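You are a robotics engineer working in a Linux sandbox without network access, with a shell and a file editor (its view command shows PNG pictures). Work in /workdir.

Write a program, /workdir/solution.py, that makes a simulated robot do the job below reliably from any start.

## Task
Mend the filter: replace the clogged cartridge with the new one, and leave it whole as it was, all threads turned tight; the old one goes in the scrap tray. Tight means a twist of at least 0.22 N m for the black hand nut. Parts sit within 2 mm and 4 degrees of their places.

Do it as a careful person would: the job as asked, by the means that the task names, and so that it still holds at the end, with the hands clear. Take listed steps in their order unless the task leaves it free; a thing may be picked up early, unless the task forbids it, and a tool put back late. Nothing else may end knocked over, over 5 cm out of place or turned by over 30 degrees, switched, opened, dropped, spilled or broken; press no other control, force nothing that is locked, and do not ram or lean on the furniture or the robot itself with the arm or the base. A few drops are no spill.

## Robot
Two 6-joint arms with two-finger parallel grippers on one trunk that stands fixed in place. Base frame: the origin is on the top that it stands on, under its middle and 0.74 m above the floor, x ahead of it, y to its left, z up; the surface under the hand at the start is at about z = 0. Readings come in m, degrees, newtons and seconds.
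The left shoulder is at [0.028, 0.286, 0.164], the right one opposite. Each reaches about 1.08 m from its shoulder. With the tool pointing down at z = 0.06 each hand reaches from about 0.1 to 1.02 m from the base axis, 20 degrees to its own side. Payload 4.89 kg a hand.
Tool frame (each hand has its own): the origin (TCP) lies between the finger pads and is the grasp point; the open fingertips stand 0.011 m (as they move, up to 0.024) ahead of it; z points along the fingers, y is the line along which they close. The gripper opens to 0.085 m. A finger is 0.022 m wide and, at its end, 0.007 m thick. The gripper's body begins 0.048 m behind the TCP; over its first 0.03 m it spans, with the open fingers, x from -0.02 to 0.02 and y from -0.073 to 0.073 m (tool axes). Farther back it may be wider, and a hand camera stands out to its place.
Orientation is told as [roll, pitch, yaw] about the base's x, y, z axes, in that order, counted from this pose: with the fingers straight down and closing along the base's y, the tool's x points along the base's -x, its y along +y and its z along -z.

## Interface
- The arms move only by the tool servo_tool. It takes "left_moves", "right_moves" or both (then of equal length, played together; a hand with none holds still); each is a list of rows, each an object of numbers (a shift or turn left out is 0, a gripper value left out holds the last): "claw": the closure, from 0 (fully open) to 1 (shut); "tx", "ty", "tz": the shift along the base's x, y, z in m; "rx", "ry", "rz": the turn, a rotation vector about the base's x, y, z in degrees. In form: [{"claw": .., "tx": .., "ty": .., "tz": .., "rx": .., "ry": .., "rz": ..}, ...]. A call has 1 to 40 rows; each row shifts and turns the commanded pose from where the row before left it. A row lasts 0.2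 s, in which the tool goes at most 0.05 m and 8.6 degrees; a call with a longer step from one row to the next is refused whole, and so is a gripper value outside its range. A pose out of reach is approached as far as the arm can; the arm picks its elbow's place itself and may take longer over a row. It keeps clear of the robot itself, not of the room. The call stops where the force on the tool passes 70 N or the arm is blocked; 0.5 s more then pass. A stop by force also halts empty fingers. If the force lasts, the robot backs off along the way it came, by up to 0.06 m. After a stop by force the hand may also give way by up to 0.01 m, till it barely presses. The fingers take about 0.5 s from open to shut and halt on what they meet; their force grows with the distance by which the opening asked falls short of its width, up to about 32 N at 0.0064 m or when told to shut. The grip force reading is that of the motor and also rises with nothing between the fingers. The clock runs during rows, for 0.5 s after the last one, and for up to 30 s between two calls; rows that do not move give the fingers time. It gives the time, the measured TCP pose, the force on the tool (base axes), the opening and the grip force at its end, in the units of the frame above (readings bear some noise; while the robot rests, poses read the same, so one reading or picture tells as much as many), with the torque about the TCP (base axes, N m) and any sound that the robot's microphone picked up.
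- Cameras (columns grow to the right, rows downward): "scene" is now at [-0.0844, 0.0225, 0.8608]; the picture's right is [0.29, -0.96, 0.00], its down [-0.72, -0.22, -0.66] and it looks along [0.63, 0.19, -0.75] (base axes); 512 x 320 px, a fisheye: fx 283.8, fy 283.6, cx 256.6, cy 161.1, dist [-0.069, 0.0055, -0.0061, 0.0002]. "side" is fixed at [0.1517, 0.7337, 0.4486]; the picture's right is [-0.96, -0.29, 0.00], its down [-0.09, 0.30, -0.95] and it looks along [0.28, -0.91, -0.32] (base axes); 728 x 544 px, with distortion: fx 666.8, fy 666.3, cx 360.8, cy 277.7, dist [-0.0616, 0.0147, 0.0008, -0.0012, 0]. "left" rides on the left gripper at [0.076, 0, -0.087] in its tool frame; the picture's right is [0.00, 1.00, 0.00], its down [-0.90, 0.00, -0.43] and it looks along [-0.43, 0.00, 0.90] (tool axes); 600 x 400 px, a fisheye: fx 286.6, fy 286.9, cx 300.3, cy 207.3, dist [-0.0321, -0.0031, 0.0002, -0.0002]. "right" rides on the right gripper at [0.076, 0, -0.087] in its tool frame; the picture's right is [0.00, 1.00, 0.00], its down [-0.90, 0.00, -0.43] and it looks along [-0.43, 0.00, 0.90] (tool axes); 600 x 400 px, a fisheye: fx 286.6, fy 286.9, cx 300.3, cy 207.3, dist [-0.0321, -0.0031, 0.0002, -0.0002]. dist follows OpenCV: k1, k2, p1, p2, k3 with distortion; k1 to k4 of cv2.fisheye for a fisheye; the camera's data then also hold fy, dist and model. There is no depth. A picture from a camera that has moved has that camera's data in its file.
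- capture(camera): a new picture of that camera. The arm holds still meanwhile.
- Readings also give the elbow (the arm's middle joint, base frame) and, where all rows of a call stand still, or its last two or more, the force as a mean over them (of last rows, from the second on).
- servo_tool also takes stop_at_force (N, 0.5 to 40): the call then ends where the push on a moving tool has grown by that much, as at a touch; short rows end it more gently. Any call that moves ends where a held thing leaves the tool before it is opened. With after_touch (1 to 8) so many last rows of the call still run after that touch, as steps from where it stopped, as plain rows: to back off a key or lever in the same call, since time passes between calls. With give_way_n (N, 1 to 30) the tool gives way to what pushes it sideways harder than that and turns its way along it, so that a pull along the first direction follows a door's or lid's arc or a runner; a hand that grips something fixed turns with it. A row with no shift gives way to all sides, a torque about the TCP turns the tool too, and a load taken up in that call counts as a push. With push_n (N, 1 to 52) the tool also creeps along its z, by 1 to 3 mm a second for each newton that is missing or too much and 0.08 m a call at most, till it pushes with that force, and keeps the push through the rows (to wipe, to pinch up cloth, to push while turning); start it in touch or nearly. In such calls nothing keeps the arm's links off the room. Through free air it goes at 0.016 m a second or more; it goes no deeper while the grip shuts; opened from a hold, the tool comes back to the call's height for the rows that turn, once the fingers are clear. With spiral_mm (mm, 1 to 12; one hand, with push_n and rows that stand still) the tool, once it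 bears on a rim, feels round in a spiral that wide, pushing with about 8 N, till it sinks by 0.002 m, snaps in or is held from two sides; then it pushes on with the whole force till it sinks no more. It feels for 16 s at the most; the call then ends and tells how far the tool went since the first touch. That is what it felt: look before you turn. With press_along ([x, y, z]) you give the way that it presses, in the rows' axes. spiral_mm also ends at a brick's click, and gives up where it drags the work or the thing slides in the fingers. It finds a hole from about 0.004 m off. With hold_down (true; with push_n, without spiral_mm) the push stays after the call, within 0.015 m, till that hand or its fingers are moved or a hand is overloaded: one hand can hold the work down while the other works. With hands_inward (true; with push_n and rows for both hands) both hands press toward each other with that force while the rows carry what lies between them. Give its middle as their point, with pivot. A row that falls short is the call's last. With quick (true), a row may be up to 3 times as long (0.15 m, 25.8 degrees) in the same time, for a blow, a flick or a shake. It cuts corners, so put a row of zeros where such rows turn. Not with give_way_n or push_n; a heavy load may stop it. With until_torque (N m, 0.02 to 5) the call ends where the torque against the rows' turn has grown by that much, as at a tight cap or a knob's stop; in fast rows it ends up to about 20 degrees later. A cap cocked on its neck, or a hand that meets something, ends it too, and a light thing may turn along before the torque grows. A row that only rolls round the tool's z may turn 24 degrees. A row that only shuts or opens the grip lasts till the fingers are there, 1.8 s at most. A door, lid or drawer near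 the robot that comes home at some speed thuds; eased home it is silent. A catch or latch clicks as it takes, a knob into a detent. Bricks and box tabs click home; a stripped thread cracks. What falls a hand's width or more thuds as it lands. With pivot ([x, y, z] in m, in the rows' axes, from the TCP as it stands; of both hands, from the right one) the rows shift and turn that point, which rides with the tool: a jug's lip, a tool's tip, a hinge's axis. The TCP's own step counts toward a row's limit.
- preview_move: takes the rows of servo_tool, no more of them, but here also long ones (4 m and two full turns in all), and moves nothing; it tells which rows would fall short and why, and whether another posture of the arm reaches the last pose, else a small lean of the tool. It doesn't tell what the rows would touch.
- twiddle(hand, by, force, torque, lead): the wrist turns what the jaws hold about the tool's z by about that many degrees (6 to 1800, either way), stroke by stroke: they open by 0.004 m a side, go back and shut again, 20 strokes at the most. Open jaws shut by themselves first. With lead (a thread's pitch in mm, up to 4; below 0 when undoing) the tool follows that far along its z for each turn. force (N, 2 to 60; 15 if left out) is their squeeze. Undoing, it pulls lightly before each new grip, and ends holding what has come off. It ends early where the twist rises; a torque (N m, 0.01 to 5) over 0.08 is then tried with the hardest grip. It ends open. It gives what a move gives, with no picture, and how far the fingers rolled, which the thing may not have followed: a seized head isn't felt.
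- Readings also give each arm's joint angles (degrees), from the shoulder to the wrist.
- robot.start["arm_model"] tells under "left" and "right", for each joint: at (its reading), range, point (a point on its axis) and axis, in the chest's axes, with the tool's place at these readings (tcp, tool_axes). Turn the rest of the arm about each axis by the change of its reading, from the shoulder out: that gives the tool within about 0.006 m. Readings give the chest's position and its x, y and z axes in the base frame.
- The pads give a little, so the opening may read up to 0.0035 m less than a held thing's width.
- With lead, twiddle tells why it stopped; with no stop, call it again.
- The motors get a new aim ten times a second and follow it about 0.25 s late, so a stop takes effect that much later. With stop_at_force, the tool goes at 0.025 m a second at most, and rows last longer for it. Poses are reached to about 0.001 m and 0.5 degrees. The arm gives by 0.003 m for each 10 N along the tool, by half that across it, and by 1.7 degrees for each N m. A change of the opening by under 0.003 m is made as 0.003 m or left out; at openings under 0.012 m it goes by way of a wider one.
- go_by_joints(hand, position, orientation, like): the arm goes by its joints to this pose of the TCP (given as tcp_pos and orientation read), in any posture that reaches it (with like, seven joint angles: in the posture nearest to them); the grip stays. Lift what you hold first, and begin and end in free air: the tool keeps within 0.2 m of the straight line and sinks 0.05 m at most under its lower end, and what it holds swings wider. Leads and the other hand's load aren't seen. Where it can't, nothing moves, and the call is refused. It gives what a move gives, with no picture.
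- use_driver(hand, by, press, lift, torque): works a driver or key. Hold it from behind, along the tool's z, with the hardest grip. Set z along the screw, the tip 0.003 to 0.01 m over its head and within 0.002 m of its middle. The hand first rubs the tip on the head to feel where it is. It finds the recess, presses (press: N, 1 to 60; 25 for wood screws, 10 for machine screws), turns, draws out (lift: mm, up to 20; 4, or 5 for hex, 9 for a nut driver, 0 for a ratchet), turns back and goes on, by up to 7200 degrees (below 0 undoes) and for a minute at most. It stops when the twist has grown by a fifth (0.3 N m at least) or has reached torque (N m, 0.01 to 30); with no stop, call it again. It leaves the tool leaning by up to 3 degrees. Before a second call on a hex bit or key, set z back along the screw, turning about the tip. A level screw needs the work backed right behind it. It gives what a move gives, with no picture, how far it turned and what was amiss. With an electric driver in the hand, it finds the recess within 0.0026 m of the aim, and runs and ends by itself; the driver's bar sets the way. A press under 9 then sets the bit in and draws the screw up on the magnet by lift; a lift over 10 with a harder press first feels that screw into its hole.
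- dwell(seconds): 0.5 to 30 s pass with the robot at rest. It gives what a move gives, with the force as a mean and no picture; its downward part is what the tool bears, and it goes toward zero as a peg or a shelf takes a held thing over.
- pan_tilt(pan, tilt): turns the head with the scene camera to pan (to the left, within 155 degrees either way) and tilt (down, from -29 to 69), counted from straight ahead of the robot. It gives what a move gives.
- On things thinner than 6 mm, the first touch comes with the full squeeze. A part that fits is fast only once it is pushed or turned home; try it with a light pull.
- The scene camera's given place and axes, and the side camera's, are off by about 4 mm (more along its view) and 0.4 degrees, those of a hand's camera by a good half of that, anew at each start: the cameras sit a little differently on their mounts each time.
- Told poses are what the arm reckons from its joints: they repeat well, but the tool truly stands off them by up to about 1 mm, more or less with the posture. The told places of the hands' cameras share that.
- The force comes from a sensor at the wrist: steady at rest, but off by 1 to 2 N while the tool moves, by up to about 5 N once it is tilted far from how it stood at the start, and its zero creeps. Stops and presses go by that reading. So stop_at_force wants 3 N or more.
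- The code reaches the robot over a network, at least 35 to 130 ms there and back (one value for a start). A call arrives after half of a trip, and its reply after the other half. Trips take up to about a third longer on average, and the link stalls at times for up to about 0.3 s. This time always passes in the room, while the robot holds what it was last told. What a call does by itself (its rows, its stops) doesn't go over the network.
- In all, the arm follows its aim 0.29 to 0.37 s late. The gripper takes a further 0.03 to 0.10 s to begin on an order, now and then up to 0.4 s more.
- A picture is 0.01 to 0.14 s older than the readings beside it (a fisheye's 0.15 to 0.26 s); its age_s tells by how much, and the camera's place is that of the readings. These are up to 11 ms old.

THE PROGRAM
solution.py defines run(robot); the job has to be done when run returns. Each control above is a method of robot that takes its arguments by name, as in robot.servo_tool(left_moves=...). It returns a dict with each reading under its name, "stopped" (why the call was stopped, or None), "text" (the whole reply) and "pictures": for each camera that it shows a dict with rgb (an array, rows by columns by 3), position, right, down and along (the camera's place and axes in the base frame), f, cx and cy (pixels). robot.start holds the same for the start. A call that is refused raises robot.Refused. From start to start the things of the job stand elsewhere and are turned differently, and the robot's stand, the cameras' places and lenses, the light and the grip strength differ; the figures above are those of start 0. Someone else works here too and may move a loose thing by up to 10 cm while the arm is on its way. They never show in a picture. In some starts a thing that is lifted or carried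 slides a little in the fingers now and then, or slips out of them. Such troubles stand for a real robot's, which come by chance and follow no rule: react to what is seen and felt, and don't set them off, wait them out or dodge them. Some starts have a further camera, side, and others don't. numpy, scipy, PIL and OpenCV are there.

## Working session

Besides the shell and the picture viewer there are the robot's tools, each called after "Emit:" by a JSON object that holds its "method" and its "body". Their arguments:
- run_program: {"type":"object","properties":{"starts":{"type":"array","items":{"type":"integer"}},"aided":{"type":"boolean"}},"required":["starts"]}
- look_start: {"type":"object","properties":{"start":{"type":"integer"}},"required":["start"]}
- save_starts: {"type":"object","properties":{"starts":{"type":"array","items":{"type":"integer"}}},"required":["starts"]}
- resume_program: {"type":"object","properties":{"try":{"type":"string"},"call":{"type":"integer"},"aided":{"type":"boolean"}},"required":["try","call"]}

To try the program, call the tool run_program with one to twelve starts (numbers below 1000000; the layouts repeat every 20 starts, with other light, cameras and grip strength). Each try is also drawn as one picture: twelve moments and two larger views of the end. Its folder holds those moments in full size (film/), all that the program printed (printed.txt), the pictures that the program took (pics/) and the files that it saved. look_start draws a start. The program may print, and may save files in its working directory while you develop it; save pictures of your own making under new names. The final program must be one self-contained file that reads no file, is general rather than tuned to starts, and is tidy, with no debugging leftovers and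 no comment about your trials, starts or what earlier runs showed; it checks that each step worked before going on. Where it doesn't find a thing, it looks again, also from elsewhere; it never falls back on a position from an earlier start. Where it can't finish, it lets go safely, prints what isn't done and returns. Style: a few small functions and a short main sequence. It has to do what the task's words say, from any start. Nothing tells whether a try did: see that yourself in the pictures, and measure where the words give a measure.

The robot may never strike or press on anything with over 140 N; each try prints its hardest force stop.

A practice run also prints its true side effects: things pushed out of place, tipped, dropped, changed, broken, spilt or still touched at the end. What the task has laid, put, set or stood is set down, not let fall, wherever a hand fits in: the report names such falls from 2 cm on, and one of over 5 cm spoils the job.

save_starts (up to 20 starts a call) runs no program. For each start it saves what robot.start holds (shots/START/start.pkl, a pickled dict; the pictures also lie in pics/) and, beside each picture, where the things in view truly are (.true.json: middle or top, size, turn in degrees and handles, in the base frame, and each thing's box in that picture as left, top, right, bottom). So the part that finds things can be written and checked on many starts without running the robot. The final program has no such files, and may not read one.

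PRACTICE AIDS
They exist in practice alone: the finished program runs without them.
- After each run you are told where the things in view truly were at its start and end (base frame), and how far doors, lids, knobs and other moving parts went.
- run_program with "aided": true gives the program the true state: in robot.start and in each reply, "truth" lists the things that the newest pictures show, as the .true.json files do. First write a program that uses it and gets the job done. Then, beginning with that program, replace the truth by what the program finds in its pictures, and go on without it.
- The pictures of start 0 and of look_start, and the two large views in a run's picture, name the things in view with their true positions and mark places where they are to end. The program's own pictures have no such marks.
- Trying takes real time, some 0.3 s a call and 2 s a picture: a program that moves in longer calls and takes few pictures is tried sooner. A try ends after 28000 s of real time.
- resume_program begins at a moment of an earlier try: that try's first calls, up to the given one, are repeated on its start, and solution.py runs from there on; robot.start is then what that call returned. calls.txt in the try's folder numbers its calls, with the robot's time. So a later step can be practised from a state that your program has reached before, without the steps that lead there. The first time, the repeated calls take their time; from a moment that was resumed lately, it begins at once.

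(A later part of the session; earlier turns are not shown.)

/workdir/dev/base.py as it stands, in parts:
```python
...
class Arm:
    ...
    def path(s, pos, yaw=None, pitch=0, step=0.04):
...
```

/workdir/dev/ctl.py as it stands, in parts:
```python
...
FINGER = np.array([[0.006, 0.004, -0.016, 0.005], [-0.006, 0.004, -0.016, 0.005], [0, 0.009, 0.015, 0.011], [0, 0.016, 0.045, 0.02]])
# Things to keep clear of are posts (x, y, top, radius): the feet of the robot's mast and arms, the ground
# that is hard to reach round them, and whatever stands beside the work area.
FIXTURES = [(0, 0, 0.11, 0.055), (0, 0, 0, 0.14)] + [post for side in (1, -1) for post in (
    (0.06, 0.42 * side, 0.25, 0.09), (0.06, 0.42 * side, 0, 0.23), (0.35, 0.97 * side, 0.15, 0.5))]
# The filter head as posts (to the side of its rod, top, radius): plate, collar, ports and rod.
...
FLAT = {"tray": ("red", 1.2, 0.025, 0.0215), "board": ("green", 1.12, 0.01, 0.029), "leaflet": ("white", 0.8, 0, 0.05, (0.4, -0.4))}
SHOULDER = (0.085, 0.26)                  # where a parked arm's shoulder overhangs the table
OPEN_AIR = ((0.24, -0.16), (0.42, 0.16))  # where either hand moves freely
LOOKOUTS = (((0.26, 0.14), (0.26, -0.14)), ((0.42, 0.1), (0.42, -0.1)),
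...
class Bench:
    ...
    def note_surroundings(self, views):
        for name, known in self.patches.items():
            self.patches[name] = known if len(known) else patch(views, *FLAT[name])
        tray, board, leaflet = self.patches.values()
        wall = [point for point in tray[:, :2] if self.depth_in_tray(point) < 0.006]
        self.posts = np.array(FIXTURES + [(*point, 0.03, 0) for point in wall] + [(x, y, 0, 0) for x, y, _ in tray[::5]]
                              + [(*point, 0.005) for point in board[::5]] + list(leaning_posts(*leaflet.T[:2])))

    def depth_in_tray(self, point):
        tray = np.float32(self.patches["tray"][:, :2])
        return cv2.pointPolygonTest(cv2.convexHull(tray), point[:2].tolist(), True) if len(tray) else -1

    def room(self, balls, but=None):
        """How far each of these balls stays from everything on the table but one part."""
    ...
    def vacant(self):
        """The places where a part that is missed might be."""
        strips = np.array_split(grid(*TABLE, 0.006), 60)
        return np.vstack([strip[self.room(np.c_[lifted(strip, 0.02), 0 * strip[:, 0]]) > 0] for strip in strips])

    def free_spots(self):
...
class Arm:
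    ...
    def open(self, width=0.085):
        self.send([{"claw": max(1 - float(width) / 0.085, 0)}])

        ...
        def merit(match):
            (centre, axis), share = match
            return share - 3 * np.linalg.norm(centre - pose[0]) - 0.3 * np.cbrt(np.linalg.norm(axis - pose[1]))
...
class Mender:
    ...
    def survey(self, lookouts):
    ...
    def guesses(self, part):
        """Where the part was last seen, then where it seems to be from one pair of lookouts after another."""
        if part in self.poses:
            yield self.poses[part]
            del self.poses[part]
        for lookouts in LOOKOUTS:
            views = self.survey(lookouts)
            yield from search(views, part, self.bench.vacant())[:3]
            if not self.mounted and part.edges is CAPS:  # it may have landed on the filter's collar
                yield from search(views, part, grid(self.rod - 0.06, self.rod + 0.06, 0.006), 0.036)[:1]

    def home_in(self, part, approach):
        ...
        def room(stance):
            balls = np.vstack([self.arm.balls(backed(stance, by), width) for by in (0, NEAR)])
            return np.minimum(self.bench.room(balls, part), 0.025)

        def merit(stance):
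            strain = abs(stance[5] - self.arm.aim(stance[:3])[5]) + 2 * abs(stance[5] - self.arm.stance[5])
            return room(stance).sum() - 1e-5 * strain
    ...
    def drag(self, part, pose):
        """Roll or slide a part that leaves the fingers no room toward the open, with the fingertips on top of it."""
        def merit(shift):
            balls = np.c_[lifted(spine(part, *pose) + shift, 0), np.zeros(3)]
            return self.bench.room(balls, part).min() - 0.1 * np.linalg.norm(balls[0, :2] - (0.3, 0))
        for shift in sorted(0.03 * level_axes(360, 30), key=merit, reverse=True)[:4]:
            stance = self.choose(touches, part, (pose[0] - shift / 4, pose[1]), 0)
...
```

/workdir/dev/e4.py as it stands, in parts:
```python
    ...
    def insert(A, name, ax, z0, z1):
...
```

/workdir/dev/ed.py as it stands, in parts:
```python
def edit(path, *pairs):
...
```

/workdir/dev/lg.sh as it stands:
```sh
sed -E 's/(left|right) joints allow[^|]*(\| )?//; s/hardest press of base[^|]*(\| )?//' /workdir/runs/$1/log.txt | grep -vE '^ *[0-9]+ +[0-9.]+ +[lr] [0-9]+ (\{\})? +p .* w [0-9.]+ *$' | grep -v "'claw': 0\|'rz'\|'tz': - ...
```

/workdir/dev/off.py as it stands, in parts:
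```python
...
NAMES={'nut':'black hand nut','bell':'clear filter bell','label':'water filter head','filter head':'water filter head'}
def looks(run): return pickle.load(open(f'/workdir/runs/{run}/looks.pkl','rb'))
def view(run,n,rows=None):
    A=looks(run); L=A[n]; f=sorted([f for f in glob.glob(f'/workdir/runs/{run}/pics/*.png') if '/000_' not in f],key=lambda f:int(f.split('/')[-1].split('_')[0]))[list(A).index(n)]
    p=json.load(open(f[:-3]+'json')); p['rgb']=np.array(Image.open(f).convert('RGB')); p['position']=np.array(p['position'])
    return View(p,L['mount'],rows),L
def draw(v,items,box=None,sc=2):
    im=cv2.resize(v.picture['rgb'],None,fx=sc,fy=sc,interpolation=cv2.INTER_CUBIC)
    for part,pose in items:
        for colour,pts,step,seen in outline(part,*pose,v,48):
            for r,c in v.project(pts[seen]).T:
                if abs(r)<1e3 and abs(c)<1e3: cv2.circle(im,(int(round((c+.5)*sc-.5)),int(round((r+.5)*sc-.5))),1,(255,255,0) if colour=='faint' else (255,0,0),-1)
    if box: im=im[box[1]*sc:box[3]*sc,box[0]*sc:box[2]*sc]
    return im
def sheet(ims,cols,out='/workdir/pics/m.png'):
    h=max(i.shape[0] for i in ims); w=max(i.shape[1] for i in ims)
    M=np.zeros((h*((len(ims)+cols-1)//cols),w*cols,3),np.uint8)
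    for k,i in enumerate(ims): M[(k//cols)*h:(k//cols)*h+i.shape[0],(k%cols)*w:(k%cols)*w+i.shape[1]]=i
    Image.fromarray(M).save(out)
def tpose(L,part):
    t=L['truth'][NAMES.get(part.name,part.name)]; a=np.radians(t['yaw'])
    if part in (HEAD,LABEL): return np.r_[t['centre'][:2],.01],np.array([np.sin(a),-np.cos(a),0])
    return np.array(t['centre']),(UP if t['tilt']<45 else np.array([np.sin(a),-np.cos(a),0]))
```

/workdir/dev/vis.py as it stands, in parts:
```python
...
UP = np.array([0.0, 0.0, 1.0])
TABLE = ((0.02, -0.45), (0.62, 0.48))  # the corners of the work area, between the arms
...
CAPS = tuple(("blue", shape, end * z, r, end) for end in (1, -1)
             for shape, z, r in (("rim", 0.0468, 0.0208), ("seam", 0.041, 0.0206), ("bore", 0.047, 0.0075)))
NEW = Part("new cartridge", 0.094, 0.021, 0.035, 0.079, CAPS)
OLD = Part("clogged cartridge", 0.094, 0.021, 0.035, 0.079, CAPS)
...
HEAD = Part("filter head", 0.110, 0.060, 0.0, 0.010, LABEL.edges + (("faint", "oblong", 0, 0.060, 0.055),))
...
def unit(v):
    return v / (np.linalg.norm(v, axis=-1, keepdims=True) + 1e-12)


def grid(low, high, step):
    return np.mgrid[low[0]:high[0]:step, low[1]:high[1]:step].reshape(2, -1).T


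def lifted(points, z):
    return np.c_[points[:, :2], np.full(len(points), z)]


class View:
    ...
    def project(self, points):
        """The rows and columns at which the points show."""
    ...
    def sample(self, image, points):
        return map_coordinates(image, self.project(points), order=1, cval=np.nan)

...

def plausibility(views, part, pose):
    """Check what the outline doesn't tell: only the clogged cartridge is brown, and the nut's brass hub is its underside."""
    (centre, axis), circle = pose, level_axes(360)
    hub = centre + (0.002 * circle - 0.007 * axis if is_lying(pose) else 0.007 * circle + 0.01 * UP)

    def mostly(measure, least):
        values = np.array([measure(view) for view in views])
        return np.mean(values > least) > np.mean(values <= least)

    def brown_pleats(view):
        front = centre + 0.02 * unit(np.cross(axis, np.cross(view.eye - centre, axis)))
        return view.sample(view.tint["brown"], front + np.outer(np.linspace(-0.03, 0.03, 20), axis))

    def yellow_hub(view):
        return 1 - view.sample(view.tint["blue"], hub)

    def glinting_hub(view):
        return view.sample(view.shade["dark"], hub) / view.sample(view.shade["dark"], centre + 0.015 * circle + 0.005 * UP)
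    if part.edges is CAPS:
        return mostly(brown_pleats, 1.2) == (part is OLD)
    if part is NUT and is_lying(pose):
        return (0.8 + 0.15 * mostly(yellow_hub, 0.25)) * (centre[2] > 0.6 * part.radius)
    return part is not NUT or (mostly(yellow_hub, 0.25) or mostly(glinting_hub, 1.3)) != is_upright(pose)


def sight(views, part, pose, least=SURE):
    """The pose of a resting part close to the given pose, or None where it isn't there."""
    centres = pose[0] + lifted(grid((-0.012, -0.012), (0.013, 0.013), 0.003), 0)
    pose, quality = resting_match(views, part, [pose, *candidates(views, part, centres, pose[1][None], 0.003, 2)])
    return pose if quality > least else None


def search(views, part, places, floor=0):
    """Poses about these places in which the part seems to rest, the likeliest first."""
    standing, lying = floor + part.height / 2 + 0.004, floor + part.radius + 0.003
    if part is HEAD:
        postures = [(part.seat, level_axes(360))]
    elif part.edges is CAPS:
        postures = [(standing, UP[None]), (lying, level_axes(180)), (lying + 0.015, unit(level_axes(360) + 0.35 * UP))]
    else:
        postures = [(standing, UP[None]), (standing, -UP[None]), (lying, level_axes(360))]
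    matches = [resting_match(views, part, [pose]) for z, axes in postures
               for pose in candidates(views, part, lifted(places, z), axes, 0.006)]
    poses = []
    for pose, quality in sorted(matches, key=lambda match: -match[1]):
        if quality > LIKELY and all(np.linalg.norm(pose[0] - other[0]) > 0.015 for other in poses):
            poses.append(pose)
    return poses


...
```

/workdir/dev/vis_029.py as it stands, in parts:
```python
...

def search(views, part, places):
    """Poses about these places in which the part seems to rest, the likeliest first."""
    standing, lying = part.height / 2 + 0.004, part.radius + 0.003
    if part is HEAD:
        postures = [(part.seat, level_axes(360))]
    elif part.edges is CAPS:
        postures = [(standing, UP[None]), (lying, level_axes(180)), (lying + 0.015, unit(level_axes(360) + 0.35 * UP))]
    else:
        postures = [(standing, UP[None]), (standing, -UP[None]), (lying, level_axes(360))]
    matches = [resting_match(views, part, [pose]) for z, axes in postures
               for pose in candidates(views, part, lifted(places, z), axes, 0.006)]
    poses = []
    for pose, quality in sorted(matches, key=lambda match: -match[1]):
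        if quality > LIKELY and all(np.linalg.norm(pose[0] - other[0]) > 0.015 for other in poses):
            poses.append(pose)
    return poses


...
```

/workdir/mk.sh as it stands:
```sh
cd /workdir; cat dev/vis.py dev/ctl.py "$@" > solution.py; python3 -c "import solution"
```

View /workdir/pics/m.png

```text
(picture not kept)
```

```bash
cd /workdir && cat runs/032_start145/printed.txt; sh dev/lg.sh 032_start145 | awk '/DROP nut/{f=1} f' | grep -v "match nut 0\.[0-3]" | cut -c1-200 | head -120
```

```text
DROP nut
Setback: the nut slipped out of the fingers.
Setback: the left hand fell short of its aim.
Setback: the left hand fell short of its aim.
Setback: the right hand fell short of its aim.
Setback: the left hand fell short of its aim.
Setback: the fingers missed the nut.
Setback: the nut is out of reach.
Setback: the fingers missed the nut.
Setback: the right hand fell short of its aim.
Setback: the right hand fell short of its aim.
Not done: take the nut off; take the bell off; put the clogged cartridge in the scrap tray; fit the new cartridge; put the bell back; screw the nut on; turn the nut tight; make sure that the clogged cartridge is still in the tray.
 127 223.7 DROP nut [ 325.4 -100.3 226.0]
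 128 224.5 !! Trouble('the nut slipped out of the fingers') [ 325.4 -100.3 226.0 0.1 0.2 104.4] 
 128 224.5 > recover
 132 229.9 > remove nut
 132 229.9 > stand_up nut
 132 229.9 > locate nut
 132 229.9 > survey
 138 239.4 leaflet 0 None
 138 239.4 match nut 0.52 [ 398.9 -457.8 13.3] ERR [ 14.9 -410.8 -9.7] tilt 90
 138 239.4 match nut 0.51 [357.8 9.4 21.4] ERR [-26.2 56.4 -1.6] tilt 90
 138 239.4 match nut 0.77 [384.1 -47.8 22.4] ax (169, 0) ERR [ 0.1 -0.8 -0.6] tilt 90
 138 239.4 match nut 0.77 [376.4 -46.4 22.5] ax (-9, 0) ERR [-7.6 0.6 -0.5] tilt 90
 138 239.4 match nut 0.47 [ 396.8 -452.5 23.2] ax (94, 0) ERR [ 12.8 -405.5 0.2] tilt 90
 138 239.4 match nut 0.61 [378.3 -38.2 22.2] ax (59, 2) ERR [-5.7 8.8 -0.8] tilt 90
 138 239.4 search nut 3 12.8s
 141 257.9 match nut 0.87 [382.6 -45.4 17.8] ax (170, 1) ERR [-1.4 1.6 -5.2] tilt 90
 144 260.6 match nut 0.88 [383.0 -45.6 21.0] ax (170, 0) ERR [-1.0 1.4 -2.0] tilt 90
 145 260.6 > take_up nut
 148 271.8 l 24 saf6 p [382.3 -45.0 83.2] [0.1, 0.0, -9.9] F [0.3, 0.0, 0.0] w 0.054 
 150 272.7 match nut 0.70 [386.1 -48.2 18.5] ax (168, 3) ERR [ 2.1 -1.2 -4.5] tilt 90
 152 276.8 l 10 saf6 p [386.0 -47.7 50.1] [-0.2, 0.1, -9.4] F [0.0, 0.2, 1.0] w 0.0545 TOUCH
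 152 276.8 !! Trouble('the left hand fell short of its aim') [386.0 -47.7 50.1 -0.2 0.1 -9.4] 
 152 276.8 > recover
 155 280.4 > remove nut
 155 280.4 > stand_up nut
 155 280.4 > locate nut
 155 280.4 > survey
 161 289.3 leaflet 0 None
 161 289.3 match nut 0.55 [ 398.1 -458.2 13.3] ERR [ 14.1 -411.2 -9.7] tilt 90
 161 289.3 match nut 0.52 [360.5 13.0 14.4] ERR [-23.5 60.0 -8.6] tilt 90
 161 289.3 match nut 0.56 [ 377.7 -450.1 14.5] ERR [ -6.3 -403.1 -8.5] tilt 90
 161 289.3 match nut 0.75 [383.8 -47.4 23.4] ax (170, 1) ERR [-0.2 -0.4 0.4] tilt 90
 161 289.3 match nut 0.75 [376.1 -46.2 23.5] ax (-9, 0) ERR [-7.9 0.8 0.5] tilt 90
 161 289.3 match nut 0.54 [ 395.8 -448.6 24.9] ax (76, 0) ERR [ 11.8 -401.6 1.9] tilt 90
 161 289.3 match nut 0.50 [ 398.7 -452.2 29.0] ax (160, 2) ERR [ 14.7 -405.2 6.0] tilt 90
 161 289.3 search nut 5 12.7s
 164 307.7 match nut 0.88 [382.8 -45.7 21.3] ax (170, 1) ERR [-1.2 1.3 -1.7] tilt 90
 167 310.4 match nut 0.86 [382.7 -45.4 19.0] ax (171, 0) ERR [-1.3 1.6 -4.0] tilt 90
 168 310.4 > take_up nut
 172 326.6 l 23 saf6 p [382.8 -43.7 83.3] [0.2, -0.1, 170.9] F [0.0, -0.4, 0.1] w 0.054 
 174 327.5 match nut 0.71 [382.6 -47.2 21.1] ax (170, -2) ERR [-1.4 -0.2 -1.9] tilt 90
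 176 331.7 l 10 saf6 p [382.5 -47.4 49.8] [-0.4, 0.0, 170.4] F [-0.6, -0.7, 1.1] w 0.0545 TOUCH
 176 331.7 !! Trouble('the left hand fell short of its aim') [ 382.5 -47.4 49.8 -0.4 0.0 -189.6] 
 176 331.7 > recover
 179 335.3 > remove nut
 179 335.3 > stand_up nut
 179 335.3 > locate nut
 179 335.3 > survey
 185 347.4 leaflet 0 None
 185 347.4 match nut 0.58 [ 378.8 -448.1 15.2] ERR [ -5.2 -401.1 -7.8] tilt 90
 185 347.4 match nut 0.51 [361.8 13.3 13.6] ERR [-22.2 60.3 -9.4] tilt 90
 185 347.4 match nut 0.78 [384.1 -47.7 22.6] ax (169, 1) ERR [ 0.1 -0.7 -0.4] tilt 90
 185 347.4 match nut 0.77 [376.5 -46.3 22.7] ax (-10, 0) ERR [-7.5 0.7 -0.3] tilt 90
 185 347.4 match nut 0.76 [384.0 -48.1 22.8] ax (160, 1) ERR [-0.0 -1.1 -0.2] tilt 90
 185 347.4 match nut 0.48 [ 393.6 -449.7 23.8] ax (109, -1) ERR [ 9.6 -402.7 0.8] tilt 90
 185 347.4 search nut 4 12.3s
 188 365.2 match nut 0.91 [382.9 -46.0 20.6] ax (171, 0) ERR [-1.1 1.0 -2.4] tilt 90
 191 367.9 match nut 0.87 [382.6 -45.3 19.5] ax (170, 0) ERR [-1.4 1.7 -3.5] tilt 90
 191 367.9 > change_arms
 193 372.8 > take_up nut
 196 387.2 r 26 saf6 p [334.2 -37.5 69.9] [-0.1, 44.7, 169.7] F [-1.9, 0.2, 1.2] w 0.0545 
 198 388.0 match nut 0.64 [384.0 -45.9 22.4] ax (169, 2) ERR [ 0.0 1.1 -0.6] tilt 90
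 200 392.0 r 10 saf6 p [352.6 -40.0 51.4] [-0.2, 45.2, 170.1] F [-1.7, 1.1, 2.8] w 0.0545 TOUCH
 200 392.0 !! Trouble('the right hand fell short of its aim') [352.6 -40.0 51.4 -0.2 45.2 170.1] 
 200 392.0 > recover
 203 395.6 > remove nut
 203 395.6 > stand_up nut
 203 395.6 > locate nut
 203 395.6 > survey
 209 407.7 leaflet 0 [0.608, 0.137, 0.133]
 209 407.7 match nut 0.56 [ 396.5 -451.5 14.2] ERR [ 11.5 -405.5 -8.8] tilt 90
 209 407.7 match nut 0.59 [357.4 12.6 20.7] ERR [-27.6 58.6 -2.3] tilt 90
 209 407.7 match nut 0.54 [ 377.2 -451.6 14.9] ERR [ -7.8 -405.6 -8.1] tilt 90
 209 407.7 match nut 0.78 [384.3 -45.0 22.7] ax (171, 0) ERR [-0.7 1.0 -0.3] tilt 90
 209 407.7 match nut 0.77 [376.4 -43.9 22.6] ax (-6, 1) ERR [-8.6 2.1 -0.4] tilt 90
 209 407.7 match nut 0.60 [382.3 -33.7 24.5] ax (-162, 2) ERR [-2.7 12.3 1.5] tilt 90
 209 407.7 match nut 0.55 [ 393.7 -446.8 25.9] ax (90, 0) ERR [ 8.7 -400.8 2.9] tilt 90
 209 407.7 search nut 4 12.6s
 212 425.8 match nut 0.85 [383.7 -44.2 18.9] ax (170, 1) ERR [-1.3 1.8 -4.1] tilt 90
 212 425.8 > change_arms
 213 430.5 > drag nut
 216 431.9 l 1 {'claw': 1.0} p [549.6 360.3 418.1] [-0.1, -0.1, 8.7] F [-0.5, 0.5, -0.4] w 0.0 
 218 442.0 l 23 saf6 p [388.6 -51.5 83.9] [0.3, -0.1, 89.9] F [-0.1, 0.0, 0.6] w 0.0 
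 219 444.6 l 12 saf4 p [387.5 -50.6 64.5] [0.3, -0.1, 89.9] F [-0.5, 0.0, 0.5] w 0.0 TOUCH
 220 448.5 l 16 saf15 p [373.2 -24.9 64.5] [0.2, 0.1, 89.9] F [0.4, -1.8, 5.5] w 0.0 
 223 452.6 > locate nut
 226 455.9 match nut 0.72 [376.9 -32.9 25.3] ax (168, 0) ERR [0.9 0.1 3.3] tilt 90
 229 458.6 match nut 0.88 [377.7 -33.6 30.7] ax (168, 0) ERR [ 1.7 -0.6 8.7] tilt 90
 229 458.6 > change_arms
 230 463.5 > drag nut
 233 464.9 r 1 {'claw': 1.0} p [ 550.8 -359.5 420.1] [-0.1, 0.2, -8.6] F [-0.5, 0.5, -0.1] w 0.0 
 235 474.6 r 23 saf6 p [385.9 -34.0 85.2] [-0.1, 0.1, 60.2] F [-0.8, 0.2, 0.7] w 0.0 
 236 477.3 r 12 saf4 p [384.5 -34.2 64.4] [0.4, 0.1, 60.2] F [-0.8, -0.3, 0.9] w 0.0 TOUCH
 237 481.1 r 16 saf15 p [355.2 -33.7 64.4] [0.3, -0.1, 60.3] F [0.8, 0.5, 5.1] w 0.0 
 240 485.5 > locate nut
 243 489.8 > survey
 249 499.5 leaflet 0 [0.608, 0.137, 0.133]
 249 499.5 match nut 0.51 [ 394.9 -453.4 16.1] ERR [ 47.9 -422.4 -5.9] tilt 90
 249 499.5 match nut 0.58 [358.4 13.7 18.9] ERR [11.4 44.7 -3.1] tilt 90
 249 499.5 match nut 0.45 [ 377.4 -451.5 16.0] ERR [ 30.4 -420.5 -6.0] tilt 90
 249 499.5 match nut 0.86 [339.9 -27.8 22.2] ax (-12, -1) ERR [-7.1 3.2 0.2] tilt 90
 249 499.5 match nut 0.72 [347.3 -29.3 22.0] ax (168, 1) ERR [0.3 1.7 0.0] tilt 90
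 249 499.5 match nut 0.70 [344.3 -27.4 25.3] ax (-170, 0) ERR [-2.7 3.6 3.3] tilt 90
 249 499.5 match nut 0.61 [341.5 -18.1 24.1] ax (-97, 1) ERR [-5.5 12.9 2.1] tilt 90
 249 499.5 search nut 4 12.9s
 252 517.6 match nut 0.86 [340.0 -27.6 25.9] ax (-14, 1) ERR [-7.0 3.4 3.9] tilt 90
 252 517.6 > change_arms
 253 522.3 > drag nut
 256 523.9 l 1 {'claw': 1.0} p [549.7 361.0 419.6] [-0.5, 0.0, 8.6] F [-0.4, -0.4, -0.6] w 0.0 
 258 534.2 l 23 saf6 p [345.8 -23.4 85.9] [0.1, -0.1, 90.3] F [0.2, 0.3, 0.7] w 0.0 
 259 536.9 l 13 saf4 p [346.3 -23.7 64.6] [0.1, -0.1, 90.3] F [-0.5, 0.2, 0.3] w 0.0 TOUCH
 260 540.8 l 16 saf15 p [320.1 -38.1 64.6] [0.0, 0.0, 90.3] F [-0.5, -0.4, 4.2] w 0.0 
 263 545.1 > locate nut
 266 548.5 match nut 0.83 [340.4 -37.5 21.4] ax (-19, 3) ERR [-6.6 2.5 -0.6] tilt 90
 269 551.1 match nut 0.79 [340.5 -37.5 22.4] ax (-19, 3) ERR [-6.5 2.5 0.4] tilt 90
 270 551.1 > take_up nut
 273 562.7 l 24 saf6 p [346.4 -40.4 82.4] [0.1, -0.3, -19.0] F [-0.1, 0.0, -0.2] w 0.054 
 275 563.6 match nut 0.73 [341.9 -38.9 20.5] ax (-20, -1) ERR [-5.1 1.1 -1.5] tilt 90
 277 567.8 l 10 saf6 p [347.6 -41.1 49.9] [0.2, 0.3, -19.0] F [-0.8, 0.1, 1.2] w 0.054 TOUCH
 277 567.8 !! Trouble('the left hand fell short of its aim') [347.6 -41.1 49.9 0.2 0.3 -19.0] 
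```

```bash
cd /workdir/dev && python3 -c "
exec(open('off.py').read())
r='032_start145'; A=looks(r); print(list(A)[:60])
ims=[]
for k in (135,138,144,150,266,275):
    v,L=view(r,k); print(k, L['truth'].get('scrap tray'))
    ims.append(draw(v,[],None,1))
sheet(ims,2)
"; grep -n "patch\|survey" ../runs/032_start145/log.txt | head
```

```text
[6, 9, 12, 15, 18, 21, 24, 27, 30, 34, 37, 40, 43, 46, 49, 52, 55, 58, 61, 64, 67, 70, 135, 138, 141, 144, 150, 158, 161, 164, 167, 174, 182, 185, 188, 191, 198, 206, 209, 212, 226, 229, 243, 246, 249, 252, 266, 269, 275, 283, 286, 289, 296, 300, 307, 310, 313, 316, 319, 322]
135 {'name': 'scrap tray', 'centre': [0.349, -0.084, 0.015], 'size': [0.15, 0.15, 0.03], 'yaw': -94.0, 'tilt': 0, 'foot_top_z': [0.0, 0.03]}
138 {'name': 'scrap tray', 'centre': [0.349, -0.084, 0.015], 'size': [0.15, 0.15, 0.03], 'yaw': -94.0, 'tilt': 0, 'foot_top_z': [0.0, 0.03]}
144 {'name': 'scrap tray', 'centre': [0.349, -0.084, 0.015], 'size': [0.15, 0.15, 0.03], 'yaw': -94.0, 'tilt': 0, 'foot_top_z': [0.0, 0.03]}
150 {'name': 'scrap tray', 'centre': [0.349, -0.084, 0.015], 'size': [0.15, 0.15, 0.03], 'yaw': -94.0, 'tilt': 0, 'foot_top_z': [0.0, 0.03]}
266 {'name': 'scrap tray', 'centre': [0.35, -0.082, 0.015], 'size': [0.15, 0.15, 0.03], 'yaw': -94.0, 'tilt': 0, 'foot_top_z': [0.0, 0.03]}
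275 {'name': 'scrap tray', 'centre': [0.35, -0.082, 0.015], 'size': [0.15, 0.15, 0.03], 'yaw': -94.0, 'tilt': 0, 'foot_top_z': [0.0, 0.03]}
5:   3    8.2     > survey
44:  55   82.8    > survey
150: 132  229.9     > survey
200: 155  280.4     > survey
251: 179  335.3     > survey
302: 203  395.6     > survey
363: 243  489.8     > survey
426: 280  571.1     > survey
477: 304  628.3     > survey
541: 336  695.5     > survey
```

View /workdir/pics/m.png

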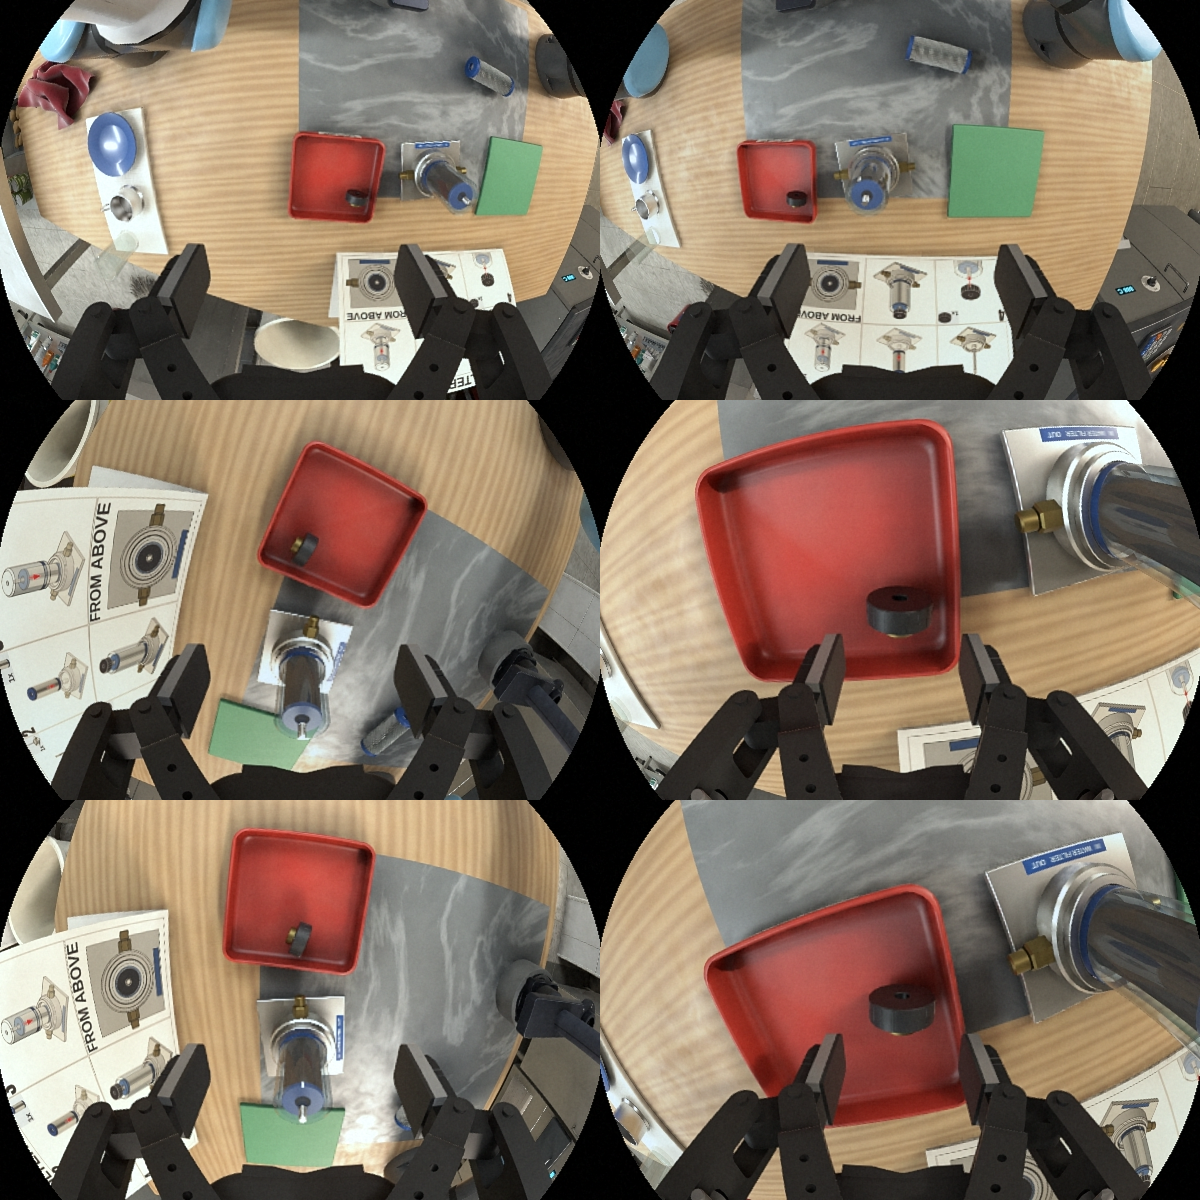

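```bash
cd /workdir && cp dev/ctl.py dev/ctl_032.py && cp dev/vis.py dev/vis_032.py && cat dev/ed.py && python3 - <<'E'
import sys; sys.path.insert(0,'dev')
from ed import edit
edit('dev/vis.py',
'''    def brown_pleats(view):
        front = centre + 0.02 * unit(np.cross(axis, np.cross(view.eye - centre, axis)))
        return view.sample(view.tint["brown"], front + np.outer(np.linspace(-0.03, 0.03, 20), axis))
''',
'''    def wrong_pleats(view):
        flank, slant = np.cross(view.eye - centre, axis), np.linspace(-1, 1, 20)[:, None]
        wall = centre + 0.02 * unit(np.cross(axis, flank) + slant * flank) + 0.03 * slant * axis
        in_sight = np.linalg.norm(flank) > 2 * part.radius
        return (view.sample(view.tint["brown"], wall) - 1.2) * (np.nan if not in_sight else -1 if part is OLD else 1)
''',
'''        return mostly(brown_pleats, 1.2) == (part is OLD)''','''        return not mostly(wrong_pleats, 0)''',
'''def search(views, part, places, floor=0):''','''def search(views, part, places):''',
'''floor + part.height / 2 + 0.004, floor + part.radius + 0.003''','''part.height / 2 + 0.004, part.radius + 0.003''',
'''lifted(places, z), axes, 0.006)]''','''places + z * UP, axes, 0.006)]''')
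edit('dev/ctl.py',
'''        """The places where a part that is missed might be."""
        strips = np.array_split(grid(*TABLE, 0.006), 60)
        return np.vstack([strip[self.room(np.c_[lifted(strip, 0.02), 0 * strip[:, 0]]) > 0] for strip in strips])
''',
'''        """The places where a part that is missed might rest: the bare table, and the collar of the stripped filter."""
        strips = np.array_split(lifted(grid(*TABLE, 0.006), 0), 60)
        places = [strip[self.room(np.c_[strip + 0.02 * UP, strip[:, 2]]) > 0] for strip in strips]
        if HEAD in self.poses and not self.mounted:
            rod = self.poses[HEAD][0]
            places.append(lifted(grid(rod - 0.06, rod + 0.06, 0.006), 0.036))
        return np.vstack(places)
''',
'''            views = self.survey(lookouts)
            yield from search(views, part, self.bench.vacant())[:3]
            if not self.mounted and part.edges is CAPS:  # it may have landed on the filter's collar
                yield from search(views, part, grid(self.rod - 0.06, self.rod + 0.06, 0.006), 0.036)[:1]
''',
'''            yield from search(self.survey(lookouts), part, self.bench.vacant())[:3]
''',
'''# Things to keep clear of are posts''','''SHOULDER = (0.085, 0.26)  # where the left arm's shoulder overhangs the table while it is parked
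# Things to keep clear of are posts''',
'''SHOULDER = (0.085, 0.26)                  # where a parked arm's shoulder overhangs the table
''','',
'''FIXTURES = [(0, 0, 0.11, 0.055), (0, 0, 0, 0.14)] + [post for side in (1, -1) for post in (
    (0.06, 0.42 * side, 0.25, 0.09), (0.06, 0.42 * side, 0, 0.23), (0.35, 0.97 * side, 0.15, 0.5))]''',
'''FIXTURES = [(0, 0, 0.11, 0.055), (0, 0, 0, 0.14)] + [(x, y * side, top, radius) for side in (1, -1) for x, y, top, radius in (
    (0.06, 0.42, 0.25, 0.09), (0.06, 0.42, 0, 0.23), (*SHOULDER, 0, 0.11), (0.35, 0.97, 0.15, 0.5))]''',
'''[(*point, 0.03, 0) for point in wall]''','''[(*point, 0.03, 0.004) for point in wall]''',
'''        def merit(shift):
            balls = np.c_[lifted(spine''','''        def merit(shift):
            if self.bench.depth_in_tray(pose[0]) > 0:
                return self.bench.depth_in_tray(pose[0] + shift)
            balls = np.c_[lifted(spine''')
E
sh mk.sh dev/hooks.py dev/drop.py && ls dev/*.py | head -0; grep -l "plausibility\|search(" dev/[a-z][0-9]*.py; cat dev/x_plan.py
```

```text
def edit(path, *pairs):
    s = open(path).read()
    for a, b in zip(pairs[::2], pairs[1::2]):
        if isinstance(a, tuple):
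            i = s.index(a[0]); j = s.index(a[1], i + 1); s = s[:i] + b + s[j:]
        else:
            assert s.count(a) == 1, (s.count(a), a)
            s = s.replace(a, b)
    open(path, 'w').write(s)
dev/n3.py
dev/v2.py
dev/v8.py

# ---- planning practice with a make-believe part ----
def _episodes(robot):
    global sight
    m = Mender(robot); m.persist(m.prepare)
    rng = np.random.default_rng(int(abs(robot.start['left_tcp_pos'][0]) * 1e4) + int(robot.start['pictures']['left']['f'] * 100))
    out = open('x.txt', 'w'); V = {}
    Arm.look = lambda self, rows=None: None
    Arm.check_hold = lambda self: None
    Arm.grip = lambda self, part: self.open(2 * part.radius)
    sight = lambda views, part, pose, least=0: V['pose']
    Mender.guesses = lambda self, part: iter([V['pose']])
    release, drag, land = Arm.release, Mender.drag, Arm.land
    def _release(self):
        if self.load:
            R = attitude(self.stance); c, a = self['tcp_pos'] + R.apply(self.hold[0]), R.apply(self.hold[1]); p = self.load
            V['pose'] = (np.r_[c[:2] + rng.normal(0, .003, 2), p.radius], unit(a * [1, 1, 0])) if abs(a[2]) < .9 else (np.r_[c[:2], p.height / 2], UP * np.sign(a[2]))
            V['ev'].append(f"{self.name[0]}:set{(V['pose'][0][:2] * 1000).round().astype(int)}{'UD'[int(a[2] < 0)] if abs(a[2]) > .9 else 'L%d' % bearing(a)}")
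        elif V.get('drag') is not None and self.stance[2] < .14:
            V['pose'] = (V['pose'][0] + V['shift'], V['pose'][1]); V['ev'].append(f"{self.name[0]}:drag{(V['pose'][0][:2] * 1000).round().astype(int)}")
        release(self)
    def _drag(self, part, pose):
        V['drag'] = 1
        try: drag(self, part, pose)
        finally: V['drag'] = None
    move = Arm.move
    def _move(self, *s, **k):
        if k.get('stop_at_force') == 15: V['shift'] = (s[0] - self.stance)[:3] * [1, 1, 0]
        move(self, *s, **k)
    recover = Mender.recover
    def _recover(self): V['ev'].append('!'); recover(self)
    Arm.release, Mender.drag, Arm.move, Mender.recover = _release, _drag, _move, _recover
    Arm.feel = lambda self, stance: self.send(rows_through([self.stance, raised(stance, .01)], 0.005, 8), stop_at_force=4)
    for ep in range(EPISODES):
        part = BELL if rng.random() < .6 else OLD if rng.random() < .6 else NUT
        while True:
            u = rng.random()
            axis = UP if u < .12 else -UP if u < (.7 if part is NUT else .17) else level_axes(360, 1)[rng.integers(360)]
            c = np.r_[rng.uniform((.03, -.36), (.5, .36)), part.radius if abs(axis[2]) < .5 else part.height / 2]
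            pts = c + np.outer(np.linspace(-.4, .4, 5), axis * [1, 1, 0]) * part.height
            hard = not (.2 < c[0] < .42 and abs(c[1]) < .2)
            if m.bench.room(np.c_[lifted(pts, 0.004), 0 * pts[:, 0]]).min() > 0.003 and m.bench.room(np.c_[lifted(pts, part.radius), 0 * pts[:, 0]]).min() > .8 * part.radius and (c[0] < .2 or rng.random() < .4) and (abs(c[1]) < .25 or rng.random() < .4): break
        V.update(pose=(c, axis), ev=[]); m.mishaps.clear(); t = _S['clock']; n = _S['n']
        _log('#### episode', ep, part.name, c * 1000, axis)
        ok = m.persist(lambda: m.stand_up(part))
        print(ep, n, 'OK ' if ok else 'BAD', part.name[:4], (c[:2] * 1000).round().astype(int), 'UD'[int(axis[2] < 0)] if abs(axis[2]) > .9 else 'L%d' % bearing(axis), '%ds' % (_S['clock'] - t), *V['ev'], file=out, flush=True)
        m.arm.load = None; m.poses.pop(part, None); m.mounted.update((NUT, BELL, OLD))
        with suppress(Trouble): m.arm.open()
        if not ok or rng.random() < .3:
            for _ in range(3):
                with suppress(Trouble): m.change_arms(); break
class _Keep(set):
    def discard(self, x): pass
_bi = Bench.__init__
def _binit(self): _bi(self); self.mounted = _Keep(self.mounted)
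Bench.__init__ = _binit
EPISODES = 18
_run = _episodes
```

```bash
cd /workdir && diff dev/vis_032.py dev/vis.py; diff dev/ctl_032.py dev/ctl.py | grep -c '^[<>]'; cd dev && cat > p1.py <<'E'
exec(open('off.py').read())
new_pl=plausibility
src=open('vis_032.py').read(); i=src.index('def plausibility'); exec(src[i:src.index('def sight')].replace('def plausibility','def old_pl'))
import os, collections
C=collections.Counter(); bad=[]
for r in sorted(os.listdir('/workdir/runs')):
    if r[:3] not in ('027','028','029','032') or not os.path.exists(f'/workdir/runs/{r}/looks.pkl'): continue
    A=looks(r)
    for k,L in A.items():
        if L['load'] or not ({'survey','take_up','locate'} & set(L['by'])): continue
        ps=[p for p in (NEW,OLD) if p.name in L['truth'] and (L['truth'][p.name]['centre'][2]<.07 or L['truth'][p.name]['centre'][2]>.084) and L['truth'][p.name]['tilt'] in (0,1,89,90,91,179,180)]
        if not ps or (k%2 and 'take_up' not in L['by']): continue
        try: v,_=view(r,k)
        except Exception as e: break
        for p in ps:
            pose=tpose(L,p)
            if L['truth'][p.name]['tilt']>170: pose=(pose[0],UP)
            rc=v.project(pose[0])
            if not (20<rc[0]<250 and 60<rc[1]<540): continue
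            q=OLD if p is NEW else NEW
            res=(p.name[:3],bool(old_pl([v],p,pose)),bool(old_pl([v],q,pose)),bool(new_pl([v],p,pose)),bool(new_pl([v],q,pose)))
            C[res]+=1
            if res[3:]!=(True,False): bad.append((r,k,res,L['by'][-2:],L['truth'][p.name]['tilt']))
print(C); print(*bad[:30],sep='\n')
E
timeout 550 python3 p1.py
```

```text
270,272c270,274
<     def brown_pleats(view):
<         front = centre + 0.02 * unit(np.cross(axis, np.cross(view.eye - centre, axis)))
<         return view.sample(view.tint["brown"], front + np.outer(np.linspace(-0.03, 0.03, 20), axis))
---
>     def wrong_pleats(view):
>         flank, slant = np.cross(view.eye - centre, axis), np.linspace(-1, 1, 20)[:, None]
>         wall = centre + 0.02 * unit(np.cross(axis, flank) + slant * flank) + 0.03 * slant * axis
>         in_sight = np.linalg.norm(flank) > 2 * part.radius
>         return (view.sample(view.tint["brown"], wall) - 1.2) * (np.nan if not in_sight else -1 if part is OLD else 1)
280c282
<         return mostly(brown_pleats, 1.2) == (part is OLD)
---
>         return not mostly(wrong_pleats, 0)
293c295
< def search(views, part, places, floor=0):
---
> def search(views, part, places):
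295c297
<     standing, lying = floor + part.height / 2 + 0.004, floor + part.radius + 0.003
---
>     standing, lying = part.height / 2 + 0.004, part.radius + 0.003
303c305
<                for pose in candidates(views, part, lifted(places, z), axes, 0.006)]
---
>                for pose in candidates(views, part, places + z * UP, axes, 0.006)]
25
Counter({('new', True, False, True, False): 325, ('clo', True, False, True, False): 226, ('clo', False, True, True, True): 12, ('clo', True, False, True, True): 7, ('clo', False, True, False, True): 2, ('new', False, True, False, True): 1})
('027_start203', 270, ('clo', False, True, True, True), ['locate', 'home_in'], 0)
('029_start143', 210, ('clo', False, True, False, True), ['f', 'survey'], 0)
('029_start143', 216, ('clo', False, True, False, True), ['f', 'survey'], 0)
('029_start156', 388, ('clo', False, True, True, True), ['locate', 'home_in'], 0)
('029_start156', 438, ('clo', False, True, True, True), ['locate', 'home_in'], 0)
('029_start156', 466, ('clo', False, True, True, True), ['locate', 'home_in'], 0)
('029_start156', 496, ('clo', False, True, True, True), ['locate', 'home_in'], 0)
('029_start157', 394, ('clo', False, True, True, True), ['locate', 'home_in'], 180)
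('032_start143', 398, ('clo', True, False, True, True), ['locate', 'home_in'], 0)
('032_start143', 404, ('clo', True, False, True, True), ['locate', 'home_in'], 0)
('032_start143', 430, ('clo', False, True, True, True), ['locate', 'home_in'], 0)
('032_start143', 444, ('clo', True, False, True, True), ['locate', 'home_in'], 0)
('032_start143', 450, ('clo', True, False, True, True), ['locate', 'home_in'], 0)
('032_start143', 462, ('clo', True, False, True, True), ['locate', 'home_in'], 0)
('032_start143', 482, ('clo', False, True, True, True), ['locate', 'home_in'], 0)
('032_start143', 502, ('clo', True, False, True, True), ['locate', 'home_in'], 0)
('032_start143', 520, ('clo', True, False, True, True), ['locate', 'home_in'], 0)
('032_start143', 540, ('clo', False, True, True, True), ['locate', 'home_in'], 0)
('032_start149', 296, ('clo', False, True, True, True), ['f', 'take_up'], 0)
('032_start149', 331, ('clo', False, True, True, True), ['f', 'take_up'], 0)
('032_start153', 6, ('new', False, True, False, True), ['f', 'survey'], 0)
('032_start155', 450, ('clo', False, True, True, True), ['locate', 'home_in'], 0)
```

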